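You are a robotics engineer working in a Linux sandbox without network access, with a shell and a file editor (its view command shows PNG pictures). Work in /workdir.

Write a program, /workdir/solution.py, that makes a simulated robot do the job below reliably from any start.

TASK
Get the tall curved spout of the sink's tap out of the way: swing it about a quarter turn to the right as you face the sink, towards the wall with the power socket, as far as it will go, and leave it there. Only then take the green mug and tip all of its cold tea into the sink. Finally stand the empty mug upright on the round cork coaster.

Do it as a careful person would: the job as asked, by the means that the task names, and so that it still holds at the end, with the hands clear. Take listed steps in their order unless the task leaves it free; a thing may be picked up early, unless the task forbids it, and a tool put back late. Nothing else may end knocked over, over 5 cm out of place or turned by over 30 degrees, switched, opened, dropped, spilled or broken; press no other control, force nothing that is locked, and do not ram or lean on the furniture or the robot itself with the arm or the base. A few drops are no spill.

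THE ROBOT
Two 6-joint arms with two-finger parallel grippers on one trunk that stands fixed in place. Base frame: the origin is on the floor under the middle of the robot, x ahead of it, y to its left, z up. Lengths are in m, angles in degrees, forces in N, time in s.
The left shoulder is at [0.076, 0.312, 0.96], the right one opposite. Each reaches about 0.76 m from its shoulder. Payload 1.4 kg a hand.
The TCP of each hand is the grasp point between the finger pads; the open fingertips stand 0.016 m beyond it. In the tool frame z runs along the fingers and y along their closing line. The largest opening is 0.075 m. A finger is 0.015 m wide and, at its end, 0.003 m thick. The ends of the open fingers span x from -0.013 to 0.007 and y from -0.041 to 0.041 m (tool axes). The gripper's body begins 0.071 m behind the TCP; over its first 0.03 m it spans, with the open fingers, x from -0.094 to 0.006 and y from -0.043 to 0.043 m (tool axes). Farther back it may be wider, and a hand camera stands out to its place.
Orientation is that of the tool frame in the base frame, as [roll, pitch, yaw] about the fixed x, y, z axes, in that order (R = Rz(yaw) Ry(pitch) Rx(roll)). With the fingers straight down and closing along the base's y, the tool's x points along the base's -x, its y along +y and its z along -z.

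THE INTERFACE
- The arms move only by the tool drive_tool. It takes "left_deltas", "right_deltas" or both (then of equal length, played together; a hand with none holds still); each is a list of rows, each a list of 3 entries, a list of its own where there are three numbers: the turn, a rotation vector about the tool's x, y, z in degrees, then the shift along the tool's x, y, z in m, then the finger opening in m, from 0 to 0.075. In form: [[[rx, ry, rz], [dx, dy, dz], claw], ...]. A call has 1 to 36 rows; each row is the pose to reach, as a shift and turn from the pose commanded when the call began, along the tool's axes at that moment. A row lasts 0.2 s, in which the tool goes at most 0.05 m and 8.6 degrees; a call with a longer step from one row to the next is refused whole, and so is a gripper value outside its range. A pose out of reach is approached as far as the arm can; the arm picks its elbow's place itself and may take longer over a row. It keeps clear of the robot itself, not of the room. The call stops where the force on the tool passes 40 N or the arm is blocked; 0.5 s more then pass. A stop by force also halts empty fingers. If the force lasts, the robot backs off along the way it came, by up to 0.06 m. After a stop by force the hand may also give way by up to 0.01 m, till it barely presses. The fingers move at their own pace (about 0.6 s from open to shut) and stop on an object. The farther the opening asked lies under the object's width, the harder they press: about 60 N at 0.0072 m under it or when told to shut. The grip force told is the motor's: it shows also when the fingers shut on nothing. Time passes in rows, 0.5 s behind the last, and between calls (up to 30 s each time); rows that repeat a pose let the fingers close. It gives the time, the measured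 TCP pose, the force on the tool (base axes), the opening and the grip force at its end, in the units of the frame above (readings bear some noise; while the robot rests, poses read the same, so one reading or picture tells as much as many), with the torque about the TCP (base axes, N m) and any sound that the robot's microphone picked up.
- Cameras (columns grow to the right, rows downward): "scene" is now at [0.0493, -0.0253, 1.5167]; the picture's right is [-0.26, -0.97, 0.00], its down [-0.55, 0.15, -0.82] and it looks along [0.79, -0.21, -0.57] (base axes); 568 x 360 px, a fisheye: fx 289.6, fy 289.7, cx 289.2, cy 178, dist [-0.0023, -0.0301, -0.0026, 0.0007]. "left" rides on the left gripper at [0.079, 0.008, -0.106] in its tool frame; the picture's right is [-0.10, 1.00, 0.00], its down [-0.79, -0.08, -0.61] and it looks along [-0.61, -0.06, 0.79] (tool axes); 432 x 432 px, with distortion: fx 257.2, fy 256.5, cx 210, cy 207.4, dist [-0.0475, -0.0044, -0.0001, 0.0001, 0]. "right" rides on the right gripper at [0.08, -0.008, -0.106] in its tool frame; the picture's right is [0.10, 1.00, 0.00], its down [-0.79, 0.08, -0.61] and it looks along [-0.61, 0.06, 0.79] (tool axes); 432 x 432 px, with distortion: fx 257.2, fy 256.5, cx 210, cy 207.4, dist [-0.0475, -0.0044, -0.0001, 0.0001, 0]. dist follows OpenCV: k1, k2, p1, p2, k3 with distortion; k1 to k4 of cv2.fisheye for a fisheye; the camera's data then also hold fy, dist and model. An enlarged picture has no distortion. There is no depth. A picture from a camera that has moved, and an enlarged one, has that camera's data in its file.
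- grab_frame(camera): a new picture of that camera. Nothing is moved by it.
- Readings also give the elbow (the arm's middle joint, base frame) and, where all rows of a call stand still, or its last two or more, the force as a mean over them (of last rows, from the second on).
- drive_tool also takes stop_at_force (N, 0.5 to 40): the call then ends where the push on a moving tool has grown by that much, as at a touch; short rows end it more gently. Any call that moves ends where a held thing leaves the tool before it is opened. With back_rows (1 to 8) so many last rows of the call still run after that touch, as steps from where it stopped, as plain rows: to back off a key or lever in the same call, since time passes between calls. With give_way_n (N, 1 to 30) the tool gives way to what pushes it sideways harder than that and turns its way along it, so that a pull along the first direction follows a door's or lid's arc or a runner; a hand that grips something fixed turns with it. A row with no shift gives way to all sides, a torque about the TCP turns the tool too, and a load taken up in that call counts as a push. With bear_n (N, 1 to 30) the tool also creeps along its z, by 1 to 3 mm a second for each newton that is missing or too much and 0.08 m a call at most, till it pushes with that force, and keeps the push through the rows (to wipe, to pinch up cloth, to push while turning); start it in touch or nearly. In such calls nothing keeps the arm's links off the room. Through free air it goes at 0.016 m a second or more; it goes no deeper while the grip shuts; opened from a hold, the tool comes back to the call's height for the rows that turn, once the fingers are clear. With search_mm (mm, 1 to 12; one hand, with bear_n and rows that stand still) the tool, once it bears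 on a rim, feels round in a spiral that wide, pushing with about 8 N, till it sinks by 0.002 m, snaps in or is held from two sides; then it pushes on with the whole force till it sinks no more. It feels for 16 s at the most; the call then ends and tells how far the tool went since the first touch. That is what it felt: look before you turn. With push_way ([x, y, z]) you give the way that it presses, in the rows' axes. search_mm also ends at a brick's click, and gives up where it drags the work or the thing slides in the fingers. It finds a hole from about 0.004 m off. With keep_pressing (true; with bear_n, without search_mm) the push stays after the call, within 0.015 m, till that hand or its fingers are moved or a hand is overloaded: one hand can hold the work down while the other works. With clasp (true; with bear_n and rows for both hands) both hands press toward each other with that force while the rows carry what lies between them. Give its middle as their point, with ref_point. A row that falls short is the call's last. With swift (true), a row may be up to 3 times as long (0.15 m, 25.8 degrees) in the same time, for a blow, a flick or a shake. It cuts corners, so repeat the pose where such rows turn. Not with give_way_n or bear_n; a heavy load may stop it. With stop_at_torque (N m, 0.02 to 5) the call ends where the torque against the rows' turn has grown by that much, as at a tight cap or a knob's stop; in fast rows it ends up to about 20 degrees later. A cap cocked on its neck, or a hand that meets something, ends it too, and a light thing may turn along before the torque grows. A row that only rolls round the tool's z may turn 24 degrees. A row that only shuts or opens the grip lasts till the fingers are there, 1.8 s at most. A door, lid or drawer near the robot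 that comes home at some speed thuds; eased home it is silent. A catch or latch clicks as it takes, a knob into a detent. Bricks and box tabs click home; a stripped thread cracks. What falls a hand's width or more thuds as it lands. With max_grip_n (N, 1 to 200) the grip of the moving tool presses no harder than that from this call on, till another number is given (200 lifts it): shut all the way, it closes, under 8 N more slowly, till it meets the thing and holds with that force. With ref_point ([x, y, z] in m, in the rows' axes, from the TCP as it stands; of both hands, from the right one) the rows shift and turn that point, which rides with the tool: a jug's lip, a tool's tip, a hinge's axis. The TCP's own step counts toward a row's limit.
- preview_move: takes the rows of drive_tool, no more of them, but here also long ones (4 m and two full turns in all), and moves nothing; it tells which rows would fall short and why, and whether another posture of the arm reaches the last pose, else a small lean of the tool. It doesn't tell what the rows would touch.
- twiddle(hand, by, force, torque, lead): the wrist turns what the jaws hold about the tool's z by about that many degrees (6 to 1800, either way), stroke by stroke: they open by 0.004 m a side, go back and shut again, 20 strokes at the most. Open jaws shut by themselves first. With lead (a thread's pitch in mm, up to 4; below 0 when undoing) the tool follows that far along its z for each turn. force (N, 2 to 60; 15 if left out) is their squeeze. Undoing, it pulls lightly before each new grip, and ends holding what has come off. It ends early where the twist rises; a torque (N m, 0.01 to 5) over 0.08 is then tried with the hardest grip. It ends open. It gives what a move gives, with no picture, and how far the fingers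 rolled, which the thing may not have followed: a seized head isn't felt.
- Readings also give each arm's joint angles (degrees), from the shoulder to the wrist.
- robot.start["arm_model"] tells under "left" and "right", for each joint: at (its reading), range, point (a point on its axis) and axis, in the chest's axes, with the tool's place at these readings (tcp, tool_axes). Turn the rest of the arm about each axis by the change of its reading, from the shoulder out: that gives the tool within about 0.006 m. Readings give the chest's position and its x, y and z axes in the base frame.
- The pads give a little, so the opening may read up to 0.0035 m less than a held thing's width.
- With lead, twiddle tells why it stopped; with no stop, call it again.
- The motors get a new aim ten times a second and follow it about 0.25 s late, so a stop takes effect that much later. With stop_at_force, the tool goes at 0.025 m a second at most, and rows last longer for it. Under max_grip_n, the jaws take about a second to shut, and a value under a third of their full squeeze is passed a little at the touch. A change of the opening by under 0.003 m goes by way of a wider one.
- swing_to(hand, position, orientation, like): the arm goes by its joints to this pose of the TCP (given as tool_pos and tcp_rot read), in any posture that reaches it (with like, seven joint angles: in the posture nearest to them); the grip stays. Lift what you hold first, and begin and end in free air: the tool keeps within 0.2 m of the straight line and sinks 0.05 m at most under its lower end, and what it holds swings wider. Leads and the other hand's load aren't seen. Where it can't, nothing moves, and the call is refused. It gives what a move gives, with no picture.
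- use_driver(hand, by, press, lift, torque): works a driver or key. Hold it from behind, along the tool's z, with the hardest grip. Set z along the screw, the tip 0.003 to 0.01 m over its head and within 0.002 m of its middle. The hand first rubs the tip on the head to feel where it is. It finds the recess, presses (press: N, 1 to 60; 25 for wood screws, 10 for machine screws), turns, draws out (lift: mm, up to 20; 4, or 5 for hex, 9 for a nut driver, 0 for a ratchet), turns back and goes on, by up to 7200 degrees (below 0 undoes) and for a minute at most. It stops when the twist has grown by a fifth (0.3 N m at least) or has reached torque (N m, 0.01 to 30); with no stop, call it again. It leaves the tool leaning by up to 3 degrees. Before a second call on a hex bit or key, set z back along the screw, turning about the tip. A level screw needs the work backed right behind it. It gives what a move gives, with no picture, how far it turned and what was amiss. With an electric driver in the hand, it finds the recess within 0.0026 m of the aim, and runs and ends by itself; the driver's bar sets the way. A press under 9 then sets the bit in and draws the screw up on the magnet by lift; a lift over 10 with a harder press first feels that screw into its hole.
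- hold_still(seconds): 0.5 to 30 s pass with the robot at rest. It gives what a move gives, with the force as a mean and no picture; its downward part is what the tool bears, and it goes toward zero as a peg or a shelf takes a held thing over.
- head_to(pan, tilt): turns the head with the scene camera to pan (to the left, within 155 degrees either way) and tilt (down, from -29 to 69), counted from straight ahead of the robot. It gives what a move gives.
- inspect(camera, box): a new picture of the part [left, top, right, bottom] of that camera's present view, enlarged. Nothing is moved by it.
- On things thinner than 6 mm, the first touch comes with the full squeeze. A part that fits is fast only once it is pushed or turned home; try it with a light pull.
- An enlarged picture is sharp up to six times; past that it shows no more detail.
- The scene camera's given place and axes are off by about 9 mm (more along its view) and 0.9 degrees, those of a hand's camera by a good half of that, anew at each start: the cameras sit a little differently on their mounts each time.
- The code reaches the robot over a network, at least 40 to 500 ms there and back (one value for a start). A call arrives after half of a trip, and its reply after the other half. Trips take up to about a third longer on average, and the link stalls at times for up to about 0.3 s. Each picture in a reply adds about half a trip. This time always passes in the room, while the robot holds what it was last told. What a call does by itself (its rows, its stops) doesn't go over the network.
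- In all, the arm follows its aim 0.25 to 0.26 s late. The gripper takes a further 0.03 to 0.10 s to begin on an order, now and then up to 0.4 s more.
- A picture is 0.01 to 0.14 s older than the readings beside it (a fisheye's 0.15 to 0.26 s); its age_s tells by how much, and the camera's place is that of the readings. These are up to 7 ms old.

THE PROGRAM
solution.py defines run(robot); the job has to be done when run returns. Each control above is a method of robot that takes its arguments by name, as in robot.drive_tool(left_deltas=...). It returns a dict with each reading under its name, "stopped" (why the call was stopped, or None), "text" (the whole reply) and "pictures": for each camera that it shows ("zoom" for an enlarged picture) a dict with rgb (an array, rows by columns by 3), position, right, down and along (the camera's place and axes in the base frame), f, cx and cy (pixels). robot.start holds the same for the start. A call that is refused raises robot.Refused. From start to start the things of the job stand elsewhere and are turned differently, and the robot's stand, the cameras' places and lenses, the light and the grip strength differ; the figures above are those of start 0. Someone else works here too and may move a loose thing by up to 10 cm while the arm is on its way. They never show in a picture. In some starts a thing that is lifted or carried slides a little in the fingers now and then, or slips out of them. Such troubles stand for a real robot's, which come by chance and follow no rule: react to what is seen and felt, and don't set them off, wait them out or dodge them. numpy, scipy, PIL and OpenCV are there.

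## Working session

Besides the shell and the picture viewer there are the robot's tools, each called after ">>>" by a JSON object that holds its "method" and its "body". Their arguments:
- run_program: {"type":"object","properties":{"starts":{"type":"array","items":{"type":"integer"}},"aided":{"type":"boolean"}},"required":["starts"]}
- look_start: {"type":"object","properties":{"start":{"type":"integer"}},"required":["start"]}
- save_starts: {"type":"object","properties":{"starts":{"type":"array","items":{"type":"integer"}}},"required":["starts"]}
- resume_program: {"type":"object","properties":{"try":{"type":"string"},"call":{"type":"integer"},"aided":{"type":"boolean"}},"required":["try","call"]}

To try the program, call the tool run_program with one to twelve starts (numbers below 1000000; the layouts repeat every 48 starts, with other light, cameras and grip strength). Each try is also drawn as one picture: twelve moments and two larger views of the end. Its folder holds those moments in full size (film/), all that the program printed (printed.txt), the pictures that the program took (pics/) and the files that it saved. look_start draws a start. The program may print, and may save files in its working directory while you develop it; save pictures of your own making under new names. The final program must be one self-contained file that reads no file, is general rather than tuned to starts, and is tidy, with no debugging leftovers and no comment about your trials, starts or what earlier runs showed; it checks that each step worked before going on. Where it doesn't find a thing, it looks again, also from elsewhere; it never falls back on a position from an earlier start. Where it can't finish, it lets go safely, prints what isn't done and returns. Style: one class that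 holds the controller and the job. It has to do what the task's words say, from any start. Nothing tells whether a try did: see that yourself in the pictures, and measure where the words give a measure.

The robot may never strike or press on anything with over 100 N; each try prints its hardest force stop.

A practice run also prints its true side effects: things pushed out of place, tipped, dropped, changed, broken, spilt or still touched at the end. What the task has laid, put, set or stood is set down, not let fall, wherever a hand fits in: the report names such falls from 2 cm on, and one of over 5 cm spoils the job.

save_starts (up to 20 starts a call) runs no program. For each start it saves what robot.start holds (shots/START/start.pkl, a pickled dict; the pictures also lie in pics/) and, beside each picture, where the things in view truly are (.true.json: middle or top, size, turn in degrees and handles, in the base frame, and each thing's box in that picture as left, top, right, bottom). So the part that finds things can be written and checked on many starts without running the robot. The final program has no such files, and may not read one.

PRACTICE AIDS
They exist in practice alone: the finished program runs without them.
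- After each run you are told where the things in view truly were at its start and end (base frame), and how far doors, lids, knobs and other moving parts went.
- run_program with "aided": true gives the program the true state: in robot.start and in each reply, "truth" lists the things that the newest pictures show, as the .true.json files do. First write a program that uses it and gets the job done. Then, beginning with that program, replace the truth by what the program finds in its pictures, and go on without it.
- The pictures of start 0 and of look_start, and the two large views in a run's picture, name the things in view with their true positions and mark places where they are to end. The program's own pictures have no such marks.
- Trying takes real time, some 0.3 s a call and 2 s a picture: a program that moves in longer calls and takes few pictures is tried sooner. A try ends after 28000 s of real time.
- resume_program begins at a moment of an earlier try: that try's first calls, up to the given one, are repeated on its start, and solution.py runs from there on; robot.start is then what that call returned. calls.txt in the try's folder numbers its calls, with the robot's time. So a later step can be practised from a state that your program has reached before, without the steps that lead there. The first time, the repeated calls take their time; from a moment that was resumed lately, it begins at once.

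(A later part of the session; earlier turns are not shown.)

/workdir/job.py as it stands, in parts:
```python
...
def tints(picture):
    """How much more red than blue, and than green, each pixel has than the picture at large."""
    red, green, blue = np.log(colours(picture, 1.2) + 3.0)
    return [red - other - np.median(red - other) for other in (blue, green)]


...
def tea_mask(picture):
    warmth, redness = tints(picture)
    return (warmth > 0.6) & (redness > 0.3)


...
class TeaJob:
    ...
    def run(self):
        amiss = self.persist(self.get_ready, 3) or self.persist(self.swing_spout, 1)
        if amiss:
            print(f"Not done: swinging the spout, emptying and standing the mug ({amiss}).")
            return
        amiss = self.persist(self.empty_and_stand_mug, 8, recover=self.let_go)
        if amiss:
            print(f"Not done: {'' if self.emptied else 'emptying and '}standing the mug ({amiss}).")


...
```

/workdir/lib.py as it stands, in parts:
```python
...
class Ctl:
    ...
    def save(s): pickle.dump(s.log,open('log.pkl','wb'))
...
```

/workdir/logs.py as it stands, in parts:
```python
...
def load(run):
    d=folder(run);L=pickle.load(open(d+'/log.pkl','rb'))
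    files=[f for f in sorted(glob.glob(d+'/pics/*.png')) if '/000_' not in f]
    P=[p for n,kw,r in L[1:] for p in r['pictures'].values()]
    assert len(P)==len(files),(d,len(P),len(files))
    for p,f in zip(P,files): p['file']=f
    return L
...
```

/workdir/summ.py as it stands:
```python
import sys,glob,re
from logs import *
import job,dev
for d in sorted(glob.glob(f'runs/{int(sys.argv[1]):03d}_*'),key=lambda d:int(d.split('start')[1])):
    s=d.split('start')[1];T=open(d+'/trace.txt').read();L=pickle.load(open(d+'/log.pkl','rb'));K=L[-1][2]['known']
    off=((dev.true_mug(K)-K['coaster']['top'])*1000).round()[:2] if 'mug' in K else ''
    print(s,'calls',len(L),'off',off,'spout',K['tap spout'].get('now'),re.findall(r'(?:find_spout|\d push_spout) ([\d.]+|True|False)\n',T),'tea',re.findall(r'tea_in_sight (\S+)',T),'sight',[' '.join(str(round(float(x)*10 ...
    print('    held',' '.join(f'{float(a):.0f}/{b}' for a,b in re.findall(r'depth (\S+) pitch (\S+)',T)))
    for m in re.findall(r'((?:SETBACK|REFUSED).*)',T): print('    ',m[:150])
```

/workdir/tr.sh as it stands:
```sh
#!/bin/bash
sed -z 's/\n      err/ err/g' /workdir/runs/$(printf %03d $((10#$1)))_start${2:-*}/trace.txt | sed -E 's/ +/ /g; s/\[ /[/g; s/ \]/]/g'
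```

View /workdir/v/a.png

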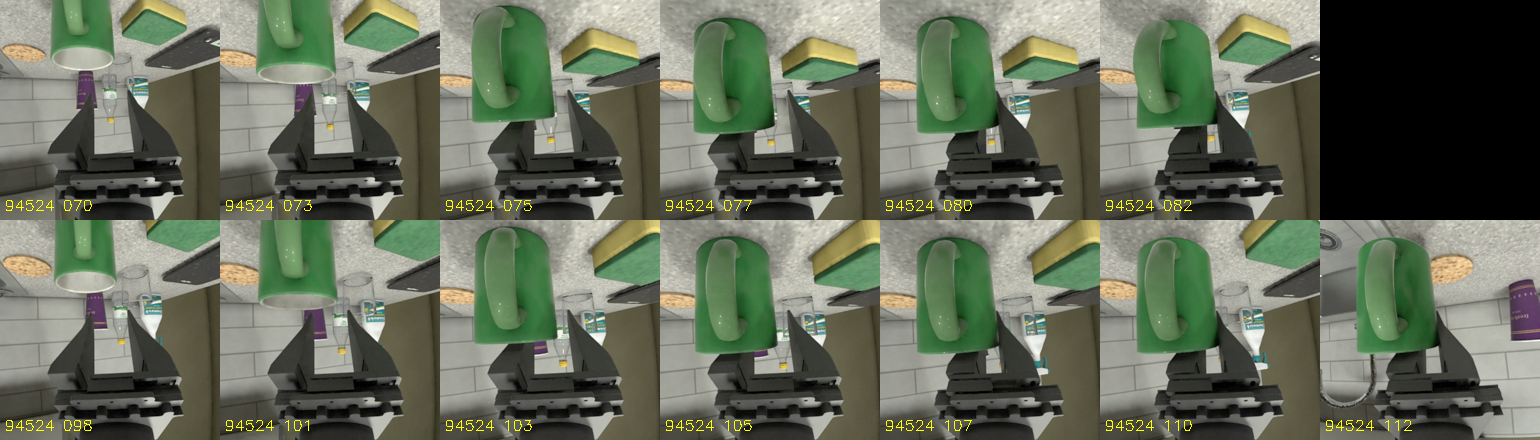

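```bash
cd /workdir && python3 summ.py 42; ./tr.sh 42 94524 | grep -n -B14 -A12 SETBACK | cut -c1-330;  ./tr.sh 42 29765 | grep -A14 "set_fingers<pick" | cut -c1-330
```

```text
29765 calls 77 off [-2.  5.] spout 60.0 ['150.0', 'True', '241.5'] tea ['0.0'] sight ['-2 -6', '10 3', '0 7']
    held 20/38 20/39 19/47 19/47 20/50 18/54 19/54
94524 calls 119 off [1. 3.] spout 60.0 ['151.5', 'False', '178.5', 'False', '241.5', 'True', '241.5'] tea ['0.0'] sight ['-3 -7', '6 2']
    held 21/41 21/42 21/46 21/43 22/44 20/50 19/52 22/53 19/52 20/53
     SETBACK the left arm stopped in row 13 (left hand): the held thing left the tool; the commanded pose is now the measured one
48-57 close_in<pick_up l [0.486 0.438 1.029] w 40.2 q [-16 5 100 26 95 5] [0.494 0.407 0.957] 0 err [-2 -2 2]
49- 58 fit [0.495 0.409 0.999] lean[2. -1.] h-162 m0.66
50-59 close_in<pick_up l [0.488 0.442 0.987] w 40.2 q [-16 8 106 19 96 4] [0.494 0.407 0.957] 0 err [1 -1 6]
51- 60 fit [0.496 0.407 0.998] lean[1. -1.] h-162 m0.88
52-61 close_in<pick_up l [0.488 0.441 0.98] w 40.2 q [-16 8 107 18 96 4] [0.494 0.407 0.957] 0 err [1 -1 6]
53- 62 fit [0.497 0.406 0.998] lean[2. -1.] h-162 m0.97
54-63 set_fingers<pick_up l [0.488 0.44 0.979] w 12.8 q [-16 8 107 17 96 4] [0.493 0.409 0.958] 1 err [1 -1 4]
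55- held ahead -6 left -34 depth 20.9 pitch 41 side -1
56- 64 fit [0.494 0.408 0.999] lean[-0. -1.] h-162 m0.92
57- held ahead -7 left -31 depth 21.0 pitch 42 side 0
58-65 pick_up l [0.484 0.442 1.012] w 11.0 q [-16 8 99 28 97 3] [0.491 0.411 0.988] 1 err [-4 0 -11]
59- 66 fit [0.49 0.41 1.031] lean[-1. -2.] h-162 m0.70
60- held ahead -6 left -31 depth 21.1 pitch 46 side 1
61-67 carry<pour l [0.578 0.341 1.041] w 0.1 q [-6 22 75 35 84 -7] [0.553 0.388 0.957] 0 stopped in row 13 (left hand): the held thing left the tool; the commanded pose is now the measured one 
62:SETBACK the left arm stopped in row 13 (left hand): the held thing left the tool; the commanded pose is now the measured one
63-68 set_fingers<release<let_go l [0.578 0.342 1.04] w 27.9 q [-6 22 75 35 84 -7] [0.553 0.388 0.957] 0 err [0 1 -1]
64-69 release<let_go l [0.576 0.341 1.052] w 27.9 q [-6 22 72 38 84 -7] [0.553 0.388 0.957] 0 err [-2 0 -3]
65-70 release<let_go l [0.502 0.345 1.115] w 27.9 q [-8 8 75 48 83 -8] [0.553 0.388 0.957] 0 err [2 1 0]
66-71 park<release<let_go l [0.251 0.527 1.163] w 27.9 q [-50 -20 89 60 90 0] [0.553 0.388 0.957] 0 err [1 1 3]
67- 74 fit [0.558 0.384 1.004] lean[-0. 0.] h0 m1.00
68- 74 fit [0.558 0.385 1.004] lean[0. 0.] h-165 m1.00
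69- 74 find_mug [0.558 0.385 1.004] lean[0. 0.] h-165 foot [0.558 0.384 0.909] true [0.553 0.388 0.957] -164.0
70- 76 match_coaster [0.716 0.293 0.916]
71-77 pick_up l [0.521 0.406 1.053] w 40.0 q [-11 11 86 34 96 6] [0.553 0.388 0.957] 0 err [0 -1 -1]
72- 78 fit [0.558 0.384 1.004] lean[0. -0.] h-165 m1.00
73- 79 find_hand_mount [-0.003 -0.001 -0.003]
74- 80 fit [0.559 0.389 0.995] lean[4. -1.] h-165 m0.70
40 set_fingers<pick_up l [0.424 0.242 0.972] w 13.4 q [17 -7 123 20 112 18] [0.416 0.205 0.958] 0 err [2 0 4]
 held ahead -8 left -34 depth 20.2 pitch 38 side -2
 41 fit [0.422 0.208 0.991] lean[4. -3.] h54 m0.80
 held ahead -10 left -32 depth 20.1 pitch 39 side -1
42 pick_up l [0.418 0.245 1.006] w 9.2 q [17 -7 114 32 113 18] [0.417 0.207 0.989] 6 err [-4 3 -10]
 43 fit [0.418 0.209 1.022] lean[-1. -6.] h54 m0.90
 held ahead -6 left -34 depth 19.2 pitch 47 side -1
44 carry<pour l [0.577 0.129 1.01] w 9.2 q [17 33 62 42 84 -5] [0.553 0.098 0.993] 3 err [-3 4 1]
 45 fit [0.557 0.102 1.029] lean[0. -1.] h18 m0.95
 held ahead -7 left -33 depth 19.4 pitch 47 side -1
46 tip<pour l [0.629 -0.073 1.037] w 8.2 q [35 43 80 -27 84 -86] [0.638 -0.061 1.03] 86 err [3 1 -16]
47 tip<pour l [0.585 -0.082 1.099] w 8.2 q [39 43 91 -59 87 -113] [0.606 -0.065 1.112] 121 err [1 2 2]
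 49 fit [0.583 -0.07 1.061] lean[-51. 2.] h-109 m0.88
 held ahead -6 left -34 depth 19.9 pitch 50 side -2
50 tip<pour l [0.658 -0.051 1.049] w 8.2 q [33 56 34 25 87 -57] [0.64 -0.052 1.029] 53 err [0 1 6]
```

```bash
cd /workdir && awk '{printf "%s:%.1f %s; ", $1, $2-p, substr($4,1,5); p=$2}' runs/041_start29765/calls.txt | cut -c380-2200; echo; python3 - <<'EOF'
import glob,numpy as np,cv2,json
from PIL import Image
P=sorted(glob.glob('runs/041_start29765/pics/*.png'));k=''.join(p.split('_')[-1][0] for p in P)
import re
t=[]
for m in re.finditer('szszzl',k):
    p=P[m.start()];a=np.array(Image.open(p).convert('RGB').crop((20,120,260,340)).resize((480,440)));cv2.putText(a,p.split('/')[-1][:3],(4,20),0,0.6,(255,255,0),2);t.append(a)
t.append(0*t[0])
Image.fromarray(np.vstack([np.hstack(t[:3]),np.hstack(t[3:6])])).save('v/a.png')
for p in P:
    if p.endswith('left.png'): print(p.split('/')[-1][:3],json.load(open(p[:-3]+'json'))['position'],end='; ')
EOF
```

```text
b_; 29:0.1 inspe; 30:4.1 drive; 31:0.1 inspe; 32:0.2 grab_; 33:0.5 grab_; 34:2.4 drive; 35:0.1 grab_; 36:2.3 drive; 37:0.0 grab_; 38:1.6 drive; 39:0.0 grab_; 40:6.4 drive; 41:0.1 grab_; 42:2.7 drive; 43:0.1 grab_; 44:3.4 drive; 45:1.4 drive; 46:1.8 drive; 47:1.8 drive; 48:3.6 drive; 49:0.8 swing; 50:0.1 grab_; 51:0.1 inspe; 52:0.4 grab_; 53:0.1 inspe; 54:4.1 drive; 55:0.1 inspe; 56:0.2 grab_; 57:0.5 grab_; 58:2.4 drive; 59:0.1 grab_; 60:2.3 drive; 61:0.0 grab_; 62:1.6 drive; 63:0.1 grab_; 64:1.7 drive; 65:0.1 grab_; 66:2.8 drive; 67:0.1 grab_; 68:2.2 drive; 69:1.4 drive; 70:1.8 drive; 71:1.8 drive; 72:3.6 drive; 73:0.8 swing; 74:0.0 grab_; 75:0.2 inspe; 76:0.4 grab_; 77:0.1 inspe; 78:4.1 drive; 79:0.1 inspe; 80:0.2 grab_; 81:0.5 grab_; 82:2.5 drive; 83:0.1 grab_; 84:2.3 drive; 85:0.1 grab_; 86:1.5 drive; 87:0.1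 grab_; 88:1.8 drive; 89:0.0 grab_; 90:2.9 drive; 91:1.4 drive; 92:2.0 drive; 93:1.8 drive; 94:3.2 drive; 95:0.8 swing; 96:0.0 grab_; 97:0.2 inspe; 98:0.3 grab_; 99:0.1 inspe; 100:4.1 drive; 101:0.1 inspe; 102:0.3 grab_; 103:0.4 grab_; 104:2.4 drive; 105:0.1 grab_; 106:2.3 drive; 107:0.1 grab_; 108:1.8 drive; 109:0.0 grab_; 110:1.7 drive; 111:0.1 grab_; 112:2.8 drive; 113:0.0 grab_; 114:2.5 drive; 115:1.3 drive; 116:1.6 drive; 117:1.9 drive; 118:3.4 drive; 119:0.7 swing; 120:0.1 grab_; 121:0.2 inspe; 122:0.4 grab_; 123:0.1 inspe; 124:4.2 drive; 125:0.1 inspe; 126:0.2 grab_; 127:0.5 grab_; 128:2.3 drive; 129:0.0 grab_; 130:2.4 drive; 131:0.1 grab_; 132:1.5 drive; 133:0.1 grab_; 134:1.7 drive; 135:0.1 grab_; 136:2.8 drive; 137:0.0 grab_; 138:3.7 drive; 139:0.1 grab_; 140:8.3 drive; 141:3.2 drive; 142:3.6 hold_; 143:0.1 grab_; 144:4.2 drive; 145:0.1 inspe; 146:4.7 drive; 147:0.0 grab_; 148:3.5 drive; 149:0.0 grab_; 150:0.2 inspe; 151:1.9 drive; 152:2.2 drive; 153:2.6 drive; 154:0.1 inspe

000 [0.1549, 0.468, 1.14]; 039 [0.2692, 0.2125, 1.0616]; 040 [0.2692, 0.2125, 1.0615]; 043 [0.2903, 0.2249, 1.0285]; 045 [0.2928, 0.2248, 0.9883]; 048 [0.2951, 0.2217, 0.9812]; 051 [0.2959, 0.2223, 0.9808]; 053 [0.2914, 0.2239, 1.0199]; 068 [0.3253, 0.2559, 1.0617]; 069 [0.3253, 0.2559, 1.0617]; 072 [0.3489, 0.2562, 1.0284]; 074 [0.3518, 0.2574, 0.9889]; 077 [0.3544, 0.2561, 0.9817]; 079 [0.3544, 0.2559, 0.9814]; 081 [0.3521, 0.2574, 1.0197]; 096 [0.3298, 0.2612, 1.0621]; 097 [0.3298, 0.2612, 1.0621]; 100 [0.3518, 0.2607, 1.0278]; 102 [0.3552, 0.2616, 0.9887]; 104 [0.3572, 0.2588, 0.9814]; 106 [0.3576, 0.2592, 0.9815]; 121 [0.3335, 0.2644, 1.0628]; 122 [0.3335, 0.2644, 1.0627]; 124 [0.3561, 0.2648, 1.0274]; 127 [0.3593, 0.2655, 0.9877]; 129 [0.3623, 0.2643, 0.9811]; 131 [0.3619, 0.2637, 0.9809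]; 133 [0.3581, 0.2656, 1.0171]; 148 [0.352, 0.2658, 1.0632]; 149 [0.352, 0.2658, 1.0632]; 151 [0.377, 0.2666, 1.027]; 154 [0.3789, 0.2681, 0.9895]; 156 [0.3811, 0.2676, 0.9827]; 158 [0.3816, 0.2675, 0.9829]; 160 [0.3779, 0.2692, 1.0201]; 163 [0.4605, 0.1935, 1.0252]; 168 [0.5517, 0.0483, 1.111]; 173 [0.4693, 0.1729, 1.0406]; 175 [0.5579, 0.1901, 1.0147]; 
```

View /workdir/v/a.png

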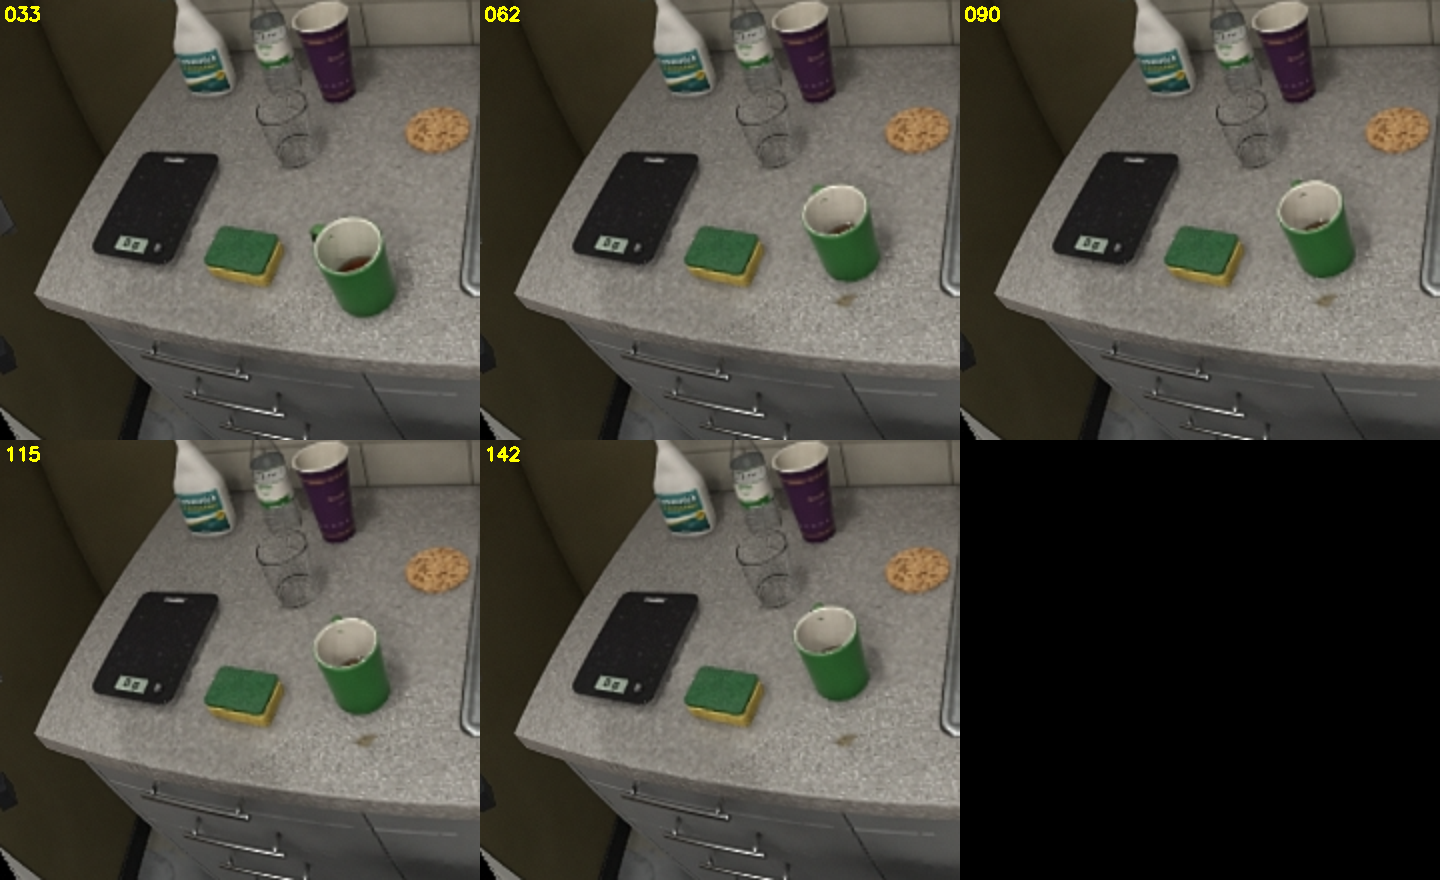

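```bash
cd /workdir && cat > solution.py <<'EOF'
def run(robot):
    print([l for l in robot.start["text"].split("\n") if not l.startswith(("right_","chest","head"))], robot.start["stopped"])
EOF
python3 - <<'EOF'
import glob,numpy as np
from PIL import Image
t=[]
for d in ('041_start29765','042_start29765'):
    p=sorted(glob.glob(f'runs/{d}/pics/*scene.png'))[-1];t.append(np.array(Image.open(p).convert('RGB').crop((20,120,300,340)).resize((700,550))))
Image.fromarray(np.hstack(t)).save('v/a.png')
EOF
```

```text
(no output)
```

>>> {"method": "resume_program", "body": {"try": "041_start29765", "call": 44}}

```text
start 29765: the program ran to its end; ended at 78 s after 0 calls; force stops 0; side effects: none; picture: runs/043_start29765/film.png
truly, at the start (base frame, m): tap spout middle [0.811, -0.137, 1.182], turned to -30.0 degrees (shut 0.0, open 60.0); mug middle [0.428, 0.22, 0.957], turned 56.0 degrees; sink bowl middle [0.644, -0.176, 0.752], turned -90.0 degrees; coaster top [0.712, 0.153, 0.916], turned 119.0 degrees; kitchen scale tare button middle [0.442, 0.525, 0.929], slid to -0.0 (shut 0.0, open 0.002); sponge middle [0.448, 0.38, 0.926]; kitchen scale middle [0.528, 0.58, 0.919], turned -90.0 degrees; tap lever middle [0.878, -0.235, 0.982], turned to -0.0 degrees (shut 0.0, open 40.0); top service counter drawer middle [0.575, 0.493, 0.779], slid to 0.0 (shut 0.0, open 0.475); mug middle [0.488, -0.74, 0.957], turned -120.0 degrees; tumbler middle [0.659, 0.37, 0.956], turned -90.0 degrees
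truly, at the end (base frame, m): tap spout middle [0.839, -0.243, 1.182], turned to 60.0 degrees (shut 0.0, open 60.0); mug middle [0.483, 0.219, 0.957], turned 38.0 degrees; sink bowl middle [0.644, -0.176, 0.752], turned -90.0 degrees; coaster top [0.712, 0.153, 0.916], turned 119.0 degrees; coaster middle [0.712, 0.153, 0.913], turned 119.0 degrees; sponge middle [0.448, 0.38, 0.926]; tumbler middle [0.659, 0.37, 0.956], turned -90.0 degrees; clean paper cup middle [0.808, 0.34, 0.987], turned -110.0 degrees; mug middle [0.488, -0.74, 0.957], turned -120.0 degrees; kitchen scale tare button middle [0.442, 0.525, 0.929], slid to -0.0 (shut 0.0, open 0.002); sink stopper middle [0.872, 0.014, 0.926], turned -90.0 degrees; top service counter drawer middle [0.575, 0.493, 0.779], slid to 0.0 (shut 0.0, open 0.475); water bottle middle [0.828, 0.45, 1.016], turned -90.0 degrees; lid middle [0.828, 0.45, 1.12], turned -90.0 degrees; kitchen scale middle [0.528, 0.58, 0.919], turned -90.0 degrees
truly, parts that move: tap spout turns from 0 (shut) to 60 (open) degrees: -30 at the start, -30 to 60 on the way, 60 at the end; kitchen scale tare button slides from 0 (shut) to 2 (open) mm: -0 at the start, -0 to -0 on the way, -0 at the end; tap lever turns from 0 (shut) to 40 (open) degrees: -0 at the start, -0 to -0 on the way, -0 at the end; top service counter drawer slides from 0 (shut) to 475 (open) mm: 0 at the start, 0 to 0 on the way, 0 at the end
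['time_s: 77.7', 'left_tool_pos: [0.5268, 0.1734, 1.025]', 'left_tcp_rot: [-179.4, 51.7, 159.7]', 'left_contact_force: [3.7, -0.9, 0.8]', 'left_ft_torque: [0.01, 0.03, -0.02]', 'left_width: 0.0', 'left_grasp_force: 39.5', 'left_joint angles: [13.5, 11.2, 0.0, 94.9, 22.5, 84.0, -4.3]', 'left_elbow: [0.1299, 0.2836, 1.2197]', "left joints allow a turn about the tool's z of: [110.0, -120.0]", 'stopped in row 13 (left hand): the held thing left the tool; the commanded pose is now the measured one'] stopped in row 13 (left hand): the held thing left the tool; the commanded pose is now the measured one
```

>>> {"method": "resume_program", "body": {"try": "041_start29765", "call": 90}}

```text
start 29765: the program ran to its end; ended at 135 s after 0 calls; force stops 0; side effects: none; picture: runs/044_start29765/film.png
truly, at the start (base frame, m): tap spout middle [0.811, -0.137, 1.182], turned to -30.0 degrees (shut 0.0, open 60.0); mug middle [0.428, 0.22, 0.957], turned 56.0 degrees; sink bowl middle [0.644, -0.176, 0.752], turned -90.0 degrees; coaster top [0.712, 0.153, 0.916], turned 119.0 degrees; kitchen scale tare button middle [0.442, 0.525, 0.929], slid to -0.0 (shut 0.0, open 0.002); sponge middle [0.448, 0.38, 0.926]; kitchen scale middle [0.528, 0.58, 0.919], turned -90.0 degrees; tap lever middle [0.878, -0.235, 0.982], turned to -0.0 degrees (shut 0.0, open 40.0); top service counter drawer middle [0.575, 0.493, 0.779], slid to 0.0 (shut 0.0, open 0.475); mug middle [0.488, -0.74, 0.957], turned -120.0 degrees; tumbler middle [0.659, 0.37, 0.956], turned -90.0 degrees
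truly, at the end (base frame, m): tap spout middle [0.839, -0.243, 1.182], turned to 60.0 degrees (shut 0.0, open 60.0); mug middle [0.56, 0.113, 0.959], turned 4.0 degrees; sink bowl middle [0.644, -0.176, 0.752], turned -90.0 degrees; coaster top [0.712, 0.153, 0.916], turned 119.0 degrees; sponge middle [0.448, 0.38, 0.926]; tumbler middle [0.659, 0.37, 0.956], turned -90.0 degrees; coaster middle [0.712, 0.153, 0.913], turned 119.0 degrees; clean paper cup middle [0.808, 0.34, 0.987], turned -110.0 degrees; kitchen scale middle [0.528, 0.58, 0.919], turned -90.0 degrees; top service counter drawer middle [0.575, 0.493, 0.779], slid to 0.0 (shut 0.0, open 0.475); mug middle [0.488, -0.74, 0.957], turned -120.0 degrees; water bottle middle [0.828, 0.45, 1.016], turned -90.0 degrees; lid middle [0.828, 0.45, 1.12], turned -90.0 degrees
truly, parts that move: tap spout turns from 0 (shut) to 60 (open) degrees: -30 at the start, -30 to 60 on the way, 60 at the end; kitchen scale tare button slides from 0 (shut) to 2 (open) mm: -0 at the start, -0 to -0 on the way, -0 at the end; tap lever turns from 0 (shut) to 40 (open) degrees: -0 at the start, -0 to -0 on the way, -0 at the end; top service counter drawer slides from 0 (shut) to 475 (open) mm: 0 at the start, 0 to 0 on the way, 0 at the end; second service counter drawer slides from 0 (shut) to 475 (open) mm: 0 at the start, 0 to 0 on the way, 0 at the end
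['time_s: 134.7', 'left_tool_pos: [0.4979, 0.2474, 1.0251]', 'left_tcp_rot: [178.3, 50.0, 177.7]', 'left_contact_force: [-0.4, 0.2, -2.5]', 'left_ft_torque: [-0.02, -0.04, 0.0]', 'left_width: 0.0', 'left_grasp_force: 39.5', 'left_joint angles: [9.0, 3.1, 0.0, 102.9, 24.3, 96.9, 4.4]', 'left_elbow: [0.0949, 0.2956, 1.2247]', "left joints allow a turn about the tool's z of: [120.0, -110.0]"] None
```

View /workdir/v/a.png

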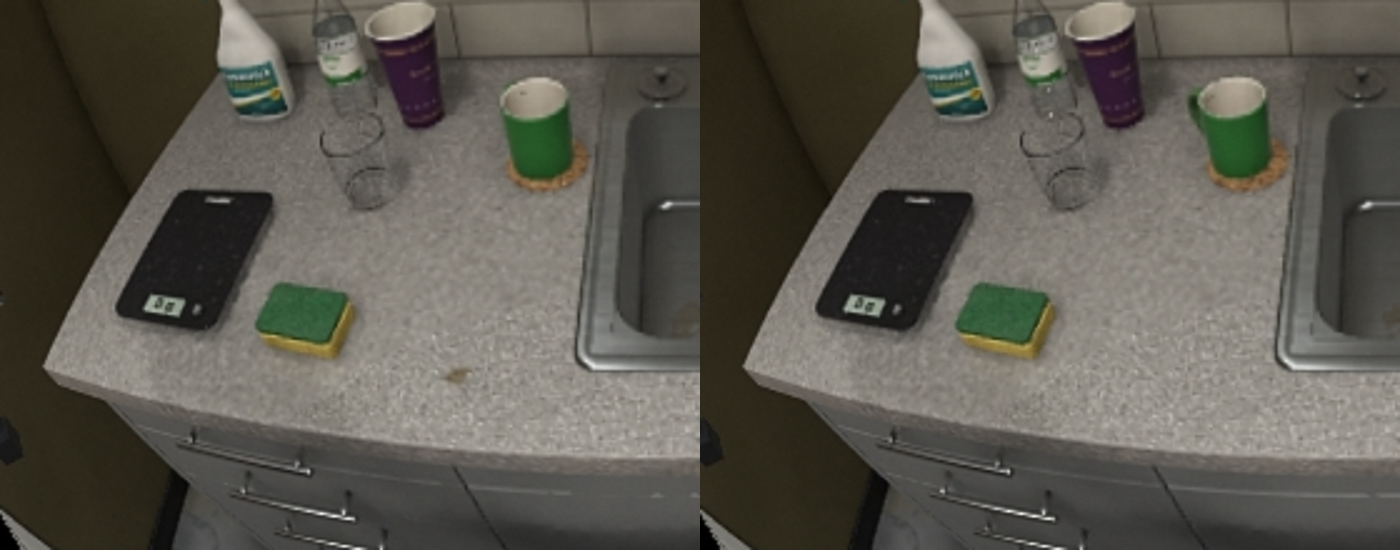

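```bash
cd /workdir && cp job.py solution.py && cat > t_g.py <<'EOF'
import glob,pickle,re,numpy as np
rows=[]
for d in sorted(glob.glob('runs/*/log.pkl')):
    n=int(d.split('/')[1][:3])
    if n<15: continue
    try: L=pickle.load(open(d,'rb'))
    except Exception as e: continue
    W=[(r.get('who','').split('<')[0][:4],r['left_width']*1000,r['left_grasp_force'],r['stopped']) for k,a,r in L if k=='drive_tool' and 'left_deltas' in a and a['left_deltas'][-1][2]==0.0 and 'spout' not in r.get('who','')]
    if not W: continue
    f=np.median([w[2] for w in W])
    rows.append((f,d.split('/')[1],' '.join(('|' if w[0]=='set_' else '')+f'{w[1]:.0f}' for w in W if w[0] in('set_','pick','carr','tip')),'LOST' if min(w[1] for w in W)<4 else ''))
for r in sorted(rows): print('%.0f'%r[0],*r[1:])
EOF
python3 t_g.py
```

```text
50 022_start7 |12 9 9 9 9 9 9 9 9 9 9 9 9 
50 028_start103 |13 11 11 11 11 11 11 11 11 11 
50 028_start51 |10 9 9 9 9 9 9 9 9 9 9 9 9 
50 029_start51 |10 9 9 8 8 8 8 8 8 8 8 8 8 
50 021_start3 |10 9 9 9 9 9 9 9 9 9 
50 029_start103 |14 11 11 9 9 9 8 8 8 7 7 6 6 6 |12 12 12 12 12 
51 016_start20 |12 12 0 |13 13 13 13 13 13 9 9 9 LOST
51 024_start68 |12 7 7 6 6 6 6 |12 0 |12 9 9 9 8 7 7 7 7 7 7 |12 0 |12 8 8 8 8 LOST
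51 015_start6 |13 9 9 8 7 7 7 7 7 7 7 
51 019_start20 |12 9 9 8 7 7 7 7 7 6 6 6 |11 10 9 9 9 9 9 9 
51 021_start54 |12 8 7 7 6 6 6 5 5 5 
51 022_start5 |14 11 11 11 11 11 10 10 10 10 10 10 10 
51 028_start53 |13 10 10 10 10 10 10 10 9 9 
51 031_start106 |13 13 13 12 12 12 12 12 12 12 
51 031_start79 |11 11 11 11 11 11 11 11 11 11 
51 039_start54 |12 9 9 7 7 7 6 6 6 6 
51 021_start79 |13 13 13 12 12 12 12 12 12 12 
51 022_start10 |14 9 9 9 9 9 9 9 9 9 9 9 9 
51 022_start13 |14 9 9 9 9 9 9 9 9 9 9 9 9 9 9 9 9 
51 025_start68  LOST
51 040_start54 |14 8 8 7 8 8 7 7 7 7 
51 024_start28 |11 9 8 8 8 8 8 8 8 8 
51 039_start79 |10 10 10 10 10 10 10 10 9 9 
51 042_start29765 |13 9 9 8 8 8 8 8 8 8 8 8 8 
51 015_start31 |13 13 13 13 12 12 12 12 12 
52 024_start24 |10 10 9 9 9 9 9 9 9 9 9 9 9 
52 040_start57 |10 10 10 10 10 10 10 10 10 10 
52 021_start57 |12 9 9 9 9 9 9 9 9 9 
52 019_start57 |10 8 8 8 8 8 8 8 8 8 
52 019_start9 |10 8 8 8 8 8 8 8 8 8 
52 021_start4 |10 8 8 8 8 8 8 8 8 8 
52 022_start15 |10 9 9 9 9 9 9 9 9 9 9 9 
52 021_start9 |11 9 9 9 8 8 8 8 8 8 
52 031_start100 |11 10 10 10 10 8 8 8 8 8 
52 031_start63 |10 9 9 8 8 8 8 8 8 8 
52 021_start105 |13 8 8 8 8 8 7 7 7 7 
52 039_start57 |11 9 9 9 9 9 9 9 9 9 
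53 015_start14 |12 9 9 9 9 9 9 7 7 7 7 7 |13 10 9 9 |14 11 11 11 
53 031_start62 |12 12 12 12 11 11 11 11 11 11 11 11 11 
53 039_start62 |14 14 13 13 13 13 13 12 12 12 12 12 12 
53 031_start69 |10 10 9 9 9 9 9 9 9 9 9 9 9 
53 031_start73 |13 13 13 13 12 13 12 12 12 12 12 12 12 
53 016_start14 |14 13 8 8 8 8 8 8 8 |16 12 12 12 
55 019_start12 |12 8 8 8 8 8 8 8 7 7 
55 024_start60 |13 9 8 7 7 7 7 7 7 7 
55 024_start19 |12 11 8 8 7 7 7 7 7 7 
55 042_start94524 |13 11 0 |12 9 9 9 8 8 8 8 8 8 LOST
55 016_start12 |12 10 0 |12 0 |13 12 11 11 9 7 7 6 6 |13 12 12 12 LOST
57 028_start50 |12 8 8 6 6 6 6 6 6 6 
57 031_start104 |12 11 11 11 11 11 11 11 11 11 11 11 11 
57 022_start11 |11 10 10 10 10 10 10 10 10 10 10 10 10 10 
57 022_start8 |12 12 12 12 12 12 12 12 12 12 12 7 7 7 7 7 7 
57 031_start74 |13 11 11 11 11 11 11 11 11 11 11 11 11 
57 039_start98 |9 9 8 8 8 8 8 8 8 8 
57 021_start2 |13 13 13 12 12 12 12 12 12 12 
57 024_start11 |12 12 11 11 11 11 11 11 12 12 
57 031_start98 |10 9 9 9 9 9 9 9 9 9 
58 024_start30 |13 11 11 11 11 11 11 11 11 11 
59 022_start17 |11 10 10 10 10 10 10 9 9 9 9 9 9 
59 028_start49 |12 12 0 |13 13 13 13 13 13 12 10 7 7 7 7 7 LOST
59 021_start1 |14 10 3 3 3 3 3 |10 8 8 8 8 7 7 7 7 7 LOST
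59 024_start29 |11 8 8 7 7 6 6 6 6 6 
59 031_start65 |10 8 8 8 8 8 8 8 8 8 
59 016_start16 |13 9 9 9 9 9 9 9 9 
59 024_start27 |11 11 11 10 10 10 10 10 10 10 
59 029_start49 |11 8 8 8 8 8 8 8 8 8 
59 031_start64 |13 8 8 8 8 8 8 8 8 8 
59 039_start64 |13 10 10 11 11 10 10 10 10 10 
59 022_start1 |12 11 11 11 11 9 8 8 8 8 8 8 8 
59 024_start18 |12 11 11 11 11 11 11 11 11 11 
59 040_start64 |13 12 11 11 11 11 11 11 11 11 
60 021_start70 |11 3 3 0 LOST
60 028_start48 |11 11 11 10 10 10 10 10 10 10 
60 029_start48 |12 12 12 12 12 12 12 12 12 12 12 
60 016_start22 |11 10 10 10 10 10 10 10 10 |11 9 9 9 9 9 9 9 9 9 9 
60 019_start22 |11 11 11 11 11 10 10 10 10 10 
60 022_start70 |12 9 0 |10 9 9 9 9 0 LOST
60 024_start70 |12 12 12 8 8 8 7 7 7 7 
60 024_start23 |11 11 11 11 11 11 11 11 11 11 
```

```bash
cd /workdir && python3 - <<'EOF'
import glob,numpy as np,cv2,job
from PIL import Image
for d in sorted(glob.glob('runs/039_*')+glob.glob('runs/04[012]_*')):
    P=sorted(glob.glob(d+'/pics/*.png'));k=''.join(p.split('_')[-1][0] for p in P)
    i=k.rfind('lzllz')+1
    pic={'rgb':np.array(Image.open(P[i]).convert('RGB'))};w,r=job.tints(pic);H,W=w.shape
    yy,xx=np.mgrid[:H,:W];m=np.hypot(yy-0.56*H,xx-0.5*W)<0.2*W
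    j=k.find('zl',4);full={'rgb':np.array(Image.open(P[j-3]).convert('RGB'))}
    print(d[5:],'warm p99.5 %.2f max %.2f'%(np.percentile(w[m],99.5),w[m].max()),'tea share %.4f'%job.tea_mask(pic)[m].mean(),'| tea px in the full standing mug',job.tea_mask(full)[H//4:3*H//4,W//3:2*W//3].sum())
EOF
```

```text
039_start54 warm p99.5 0.04 max 0.06 tea share 0.0000 | tea px in the full standing mug 2845
039_start57 warm p99.5 0.11 max 0.32 tea share 0.0000 | tea px in the full standing mug 612
039_start62 warm p99.5 0.21 max 0.29 tea share 0.0000 | tea px in the full standing mug 12
039_start64 warm p99.5 0.18 max 0.28 tea share 0.0000 | tea px in the full standing mug 177
039_start79 warm p99.5 0.19 max 0.46 tea share 0.0000 | tea px in the full standing mug 0
039_start98 warm p99.5 0.23 max 0.36 tea share 0.0000 | tea px in the full standing mug 862
040_start54 warm p99.5 0.07 max 0.19 tea share 0.0000 | tea px in the full standing mug 2845
040_start57 warm p99.5 0.14 max 0.32 tea share 0.0000 | tea px in the full standing mug 611
040_start64 warm p99.5 0.11 max 0.45 tea share 0.0000 | tea px in the full standing mug 137
041_start22406 warm p99.5 0.12 max 0.23 tea share 0.0000 | tea px in the full standing mug 483
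041_start27086 warm p99.5 0.17 max 0.36 tea share 0.0000 | tea px in the full standing mug 4
041_start29765 warm p99.5 0.11 max 0.13 tea share 0.0000 | tea px in the full standing mug 1348
041_start42066 warm p99.5 0.15 max 0.29 tea share 0.0000 | tea px in the full standing mug 2096
041_start48704 warm p99.5 0.13 max 0.26 tea share 0.0000 | tea px in the full standing mug 223
041_start60151 warm p99.5 0.21 max 0.68 tea share 0.0000 | tea px in the full standing mug 2142
041_start62220 warm p99.5 0.17 max 0.38 tea share 0.0000 | tea px in the full standing mug 0
041_start62259 warm p99.5 0.13 max 0.26 tea share 0.0000 | tea px in the full standing mug 419
041_start9439 warm p99.5 0.11 max 0.30 tea share 0.0000 | tea px in the full standing mug 0
041_start94524 warm p99.5 0.15 max 0.21 tea share 0.0000 | tea px in the full standing mug 0
041_start95814 warm p99.5 0.16 max 0.39 tea share 0.0000 | tea px in the full standing mug 3419
041_start98154 warm p99.5 0.14 max 0.42 tea share 0.0000 | tea px in the full standing mug 2137
042_start29765 warm p99.5 0.17 max 0.27 tea share 0.0000 | tea px in the full standing mug 1356
042_start94524 warm p99.5 0.10 max 0.22 tea share 0.0000 | tea px in the full standing mug 0
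```

```bash
cd /workdir && sed -i 's/self.persist(self.empty_and_stand_mug, 8, recover/self.persist(self.empty_and_stand_mug, 12, recover/' job.py && diff job.py job_v7.py; awk 'length>100' job.py; cp job.py job_v8.py; cp job.py solution.py; python3 -c "import solution"; for s in 96761 64588 72356 60702 40856 96812 72039 43846 75700 7491 46667 20185; do ls -d runs/*_start$s shots/$s 2>/dev/null; done
```

```text
965c965
<         amiss = self.persist(self.empty_and_stand_mug, 12, recover=self.let_go)
---
>         amiss = self.persist(self.empty_and_stand_mug, 8, recover=self.let_go)
```

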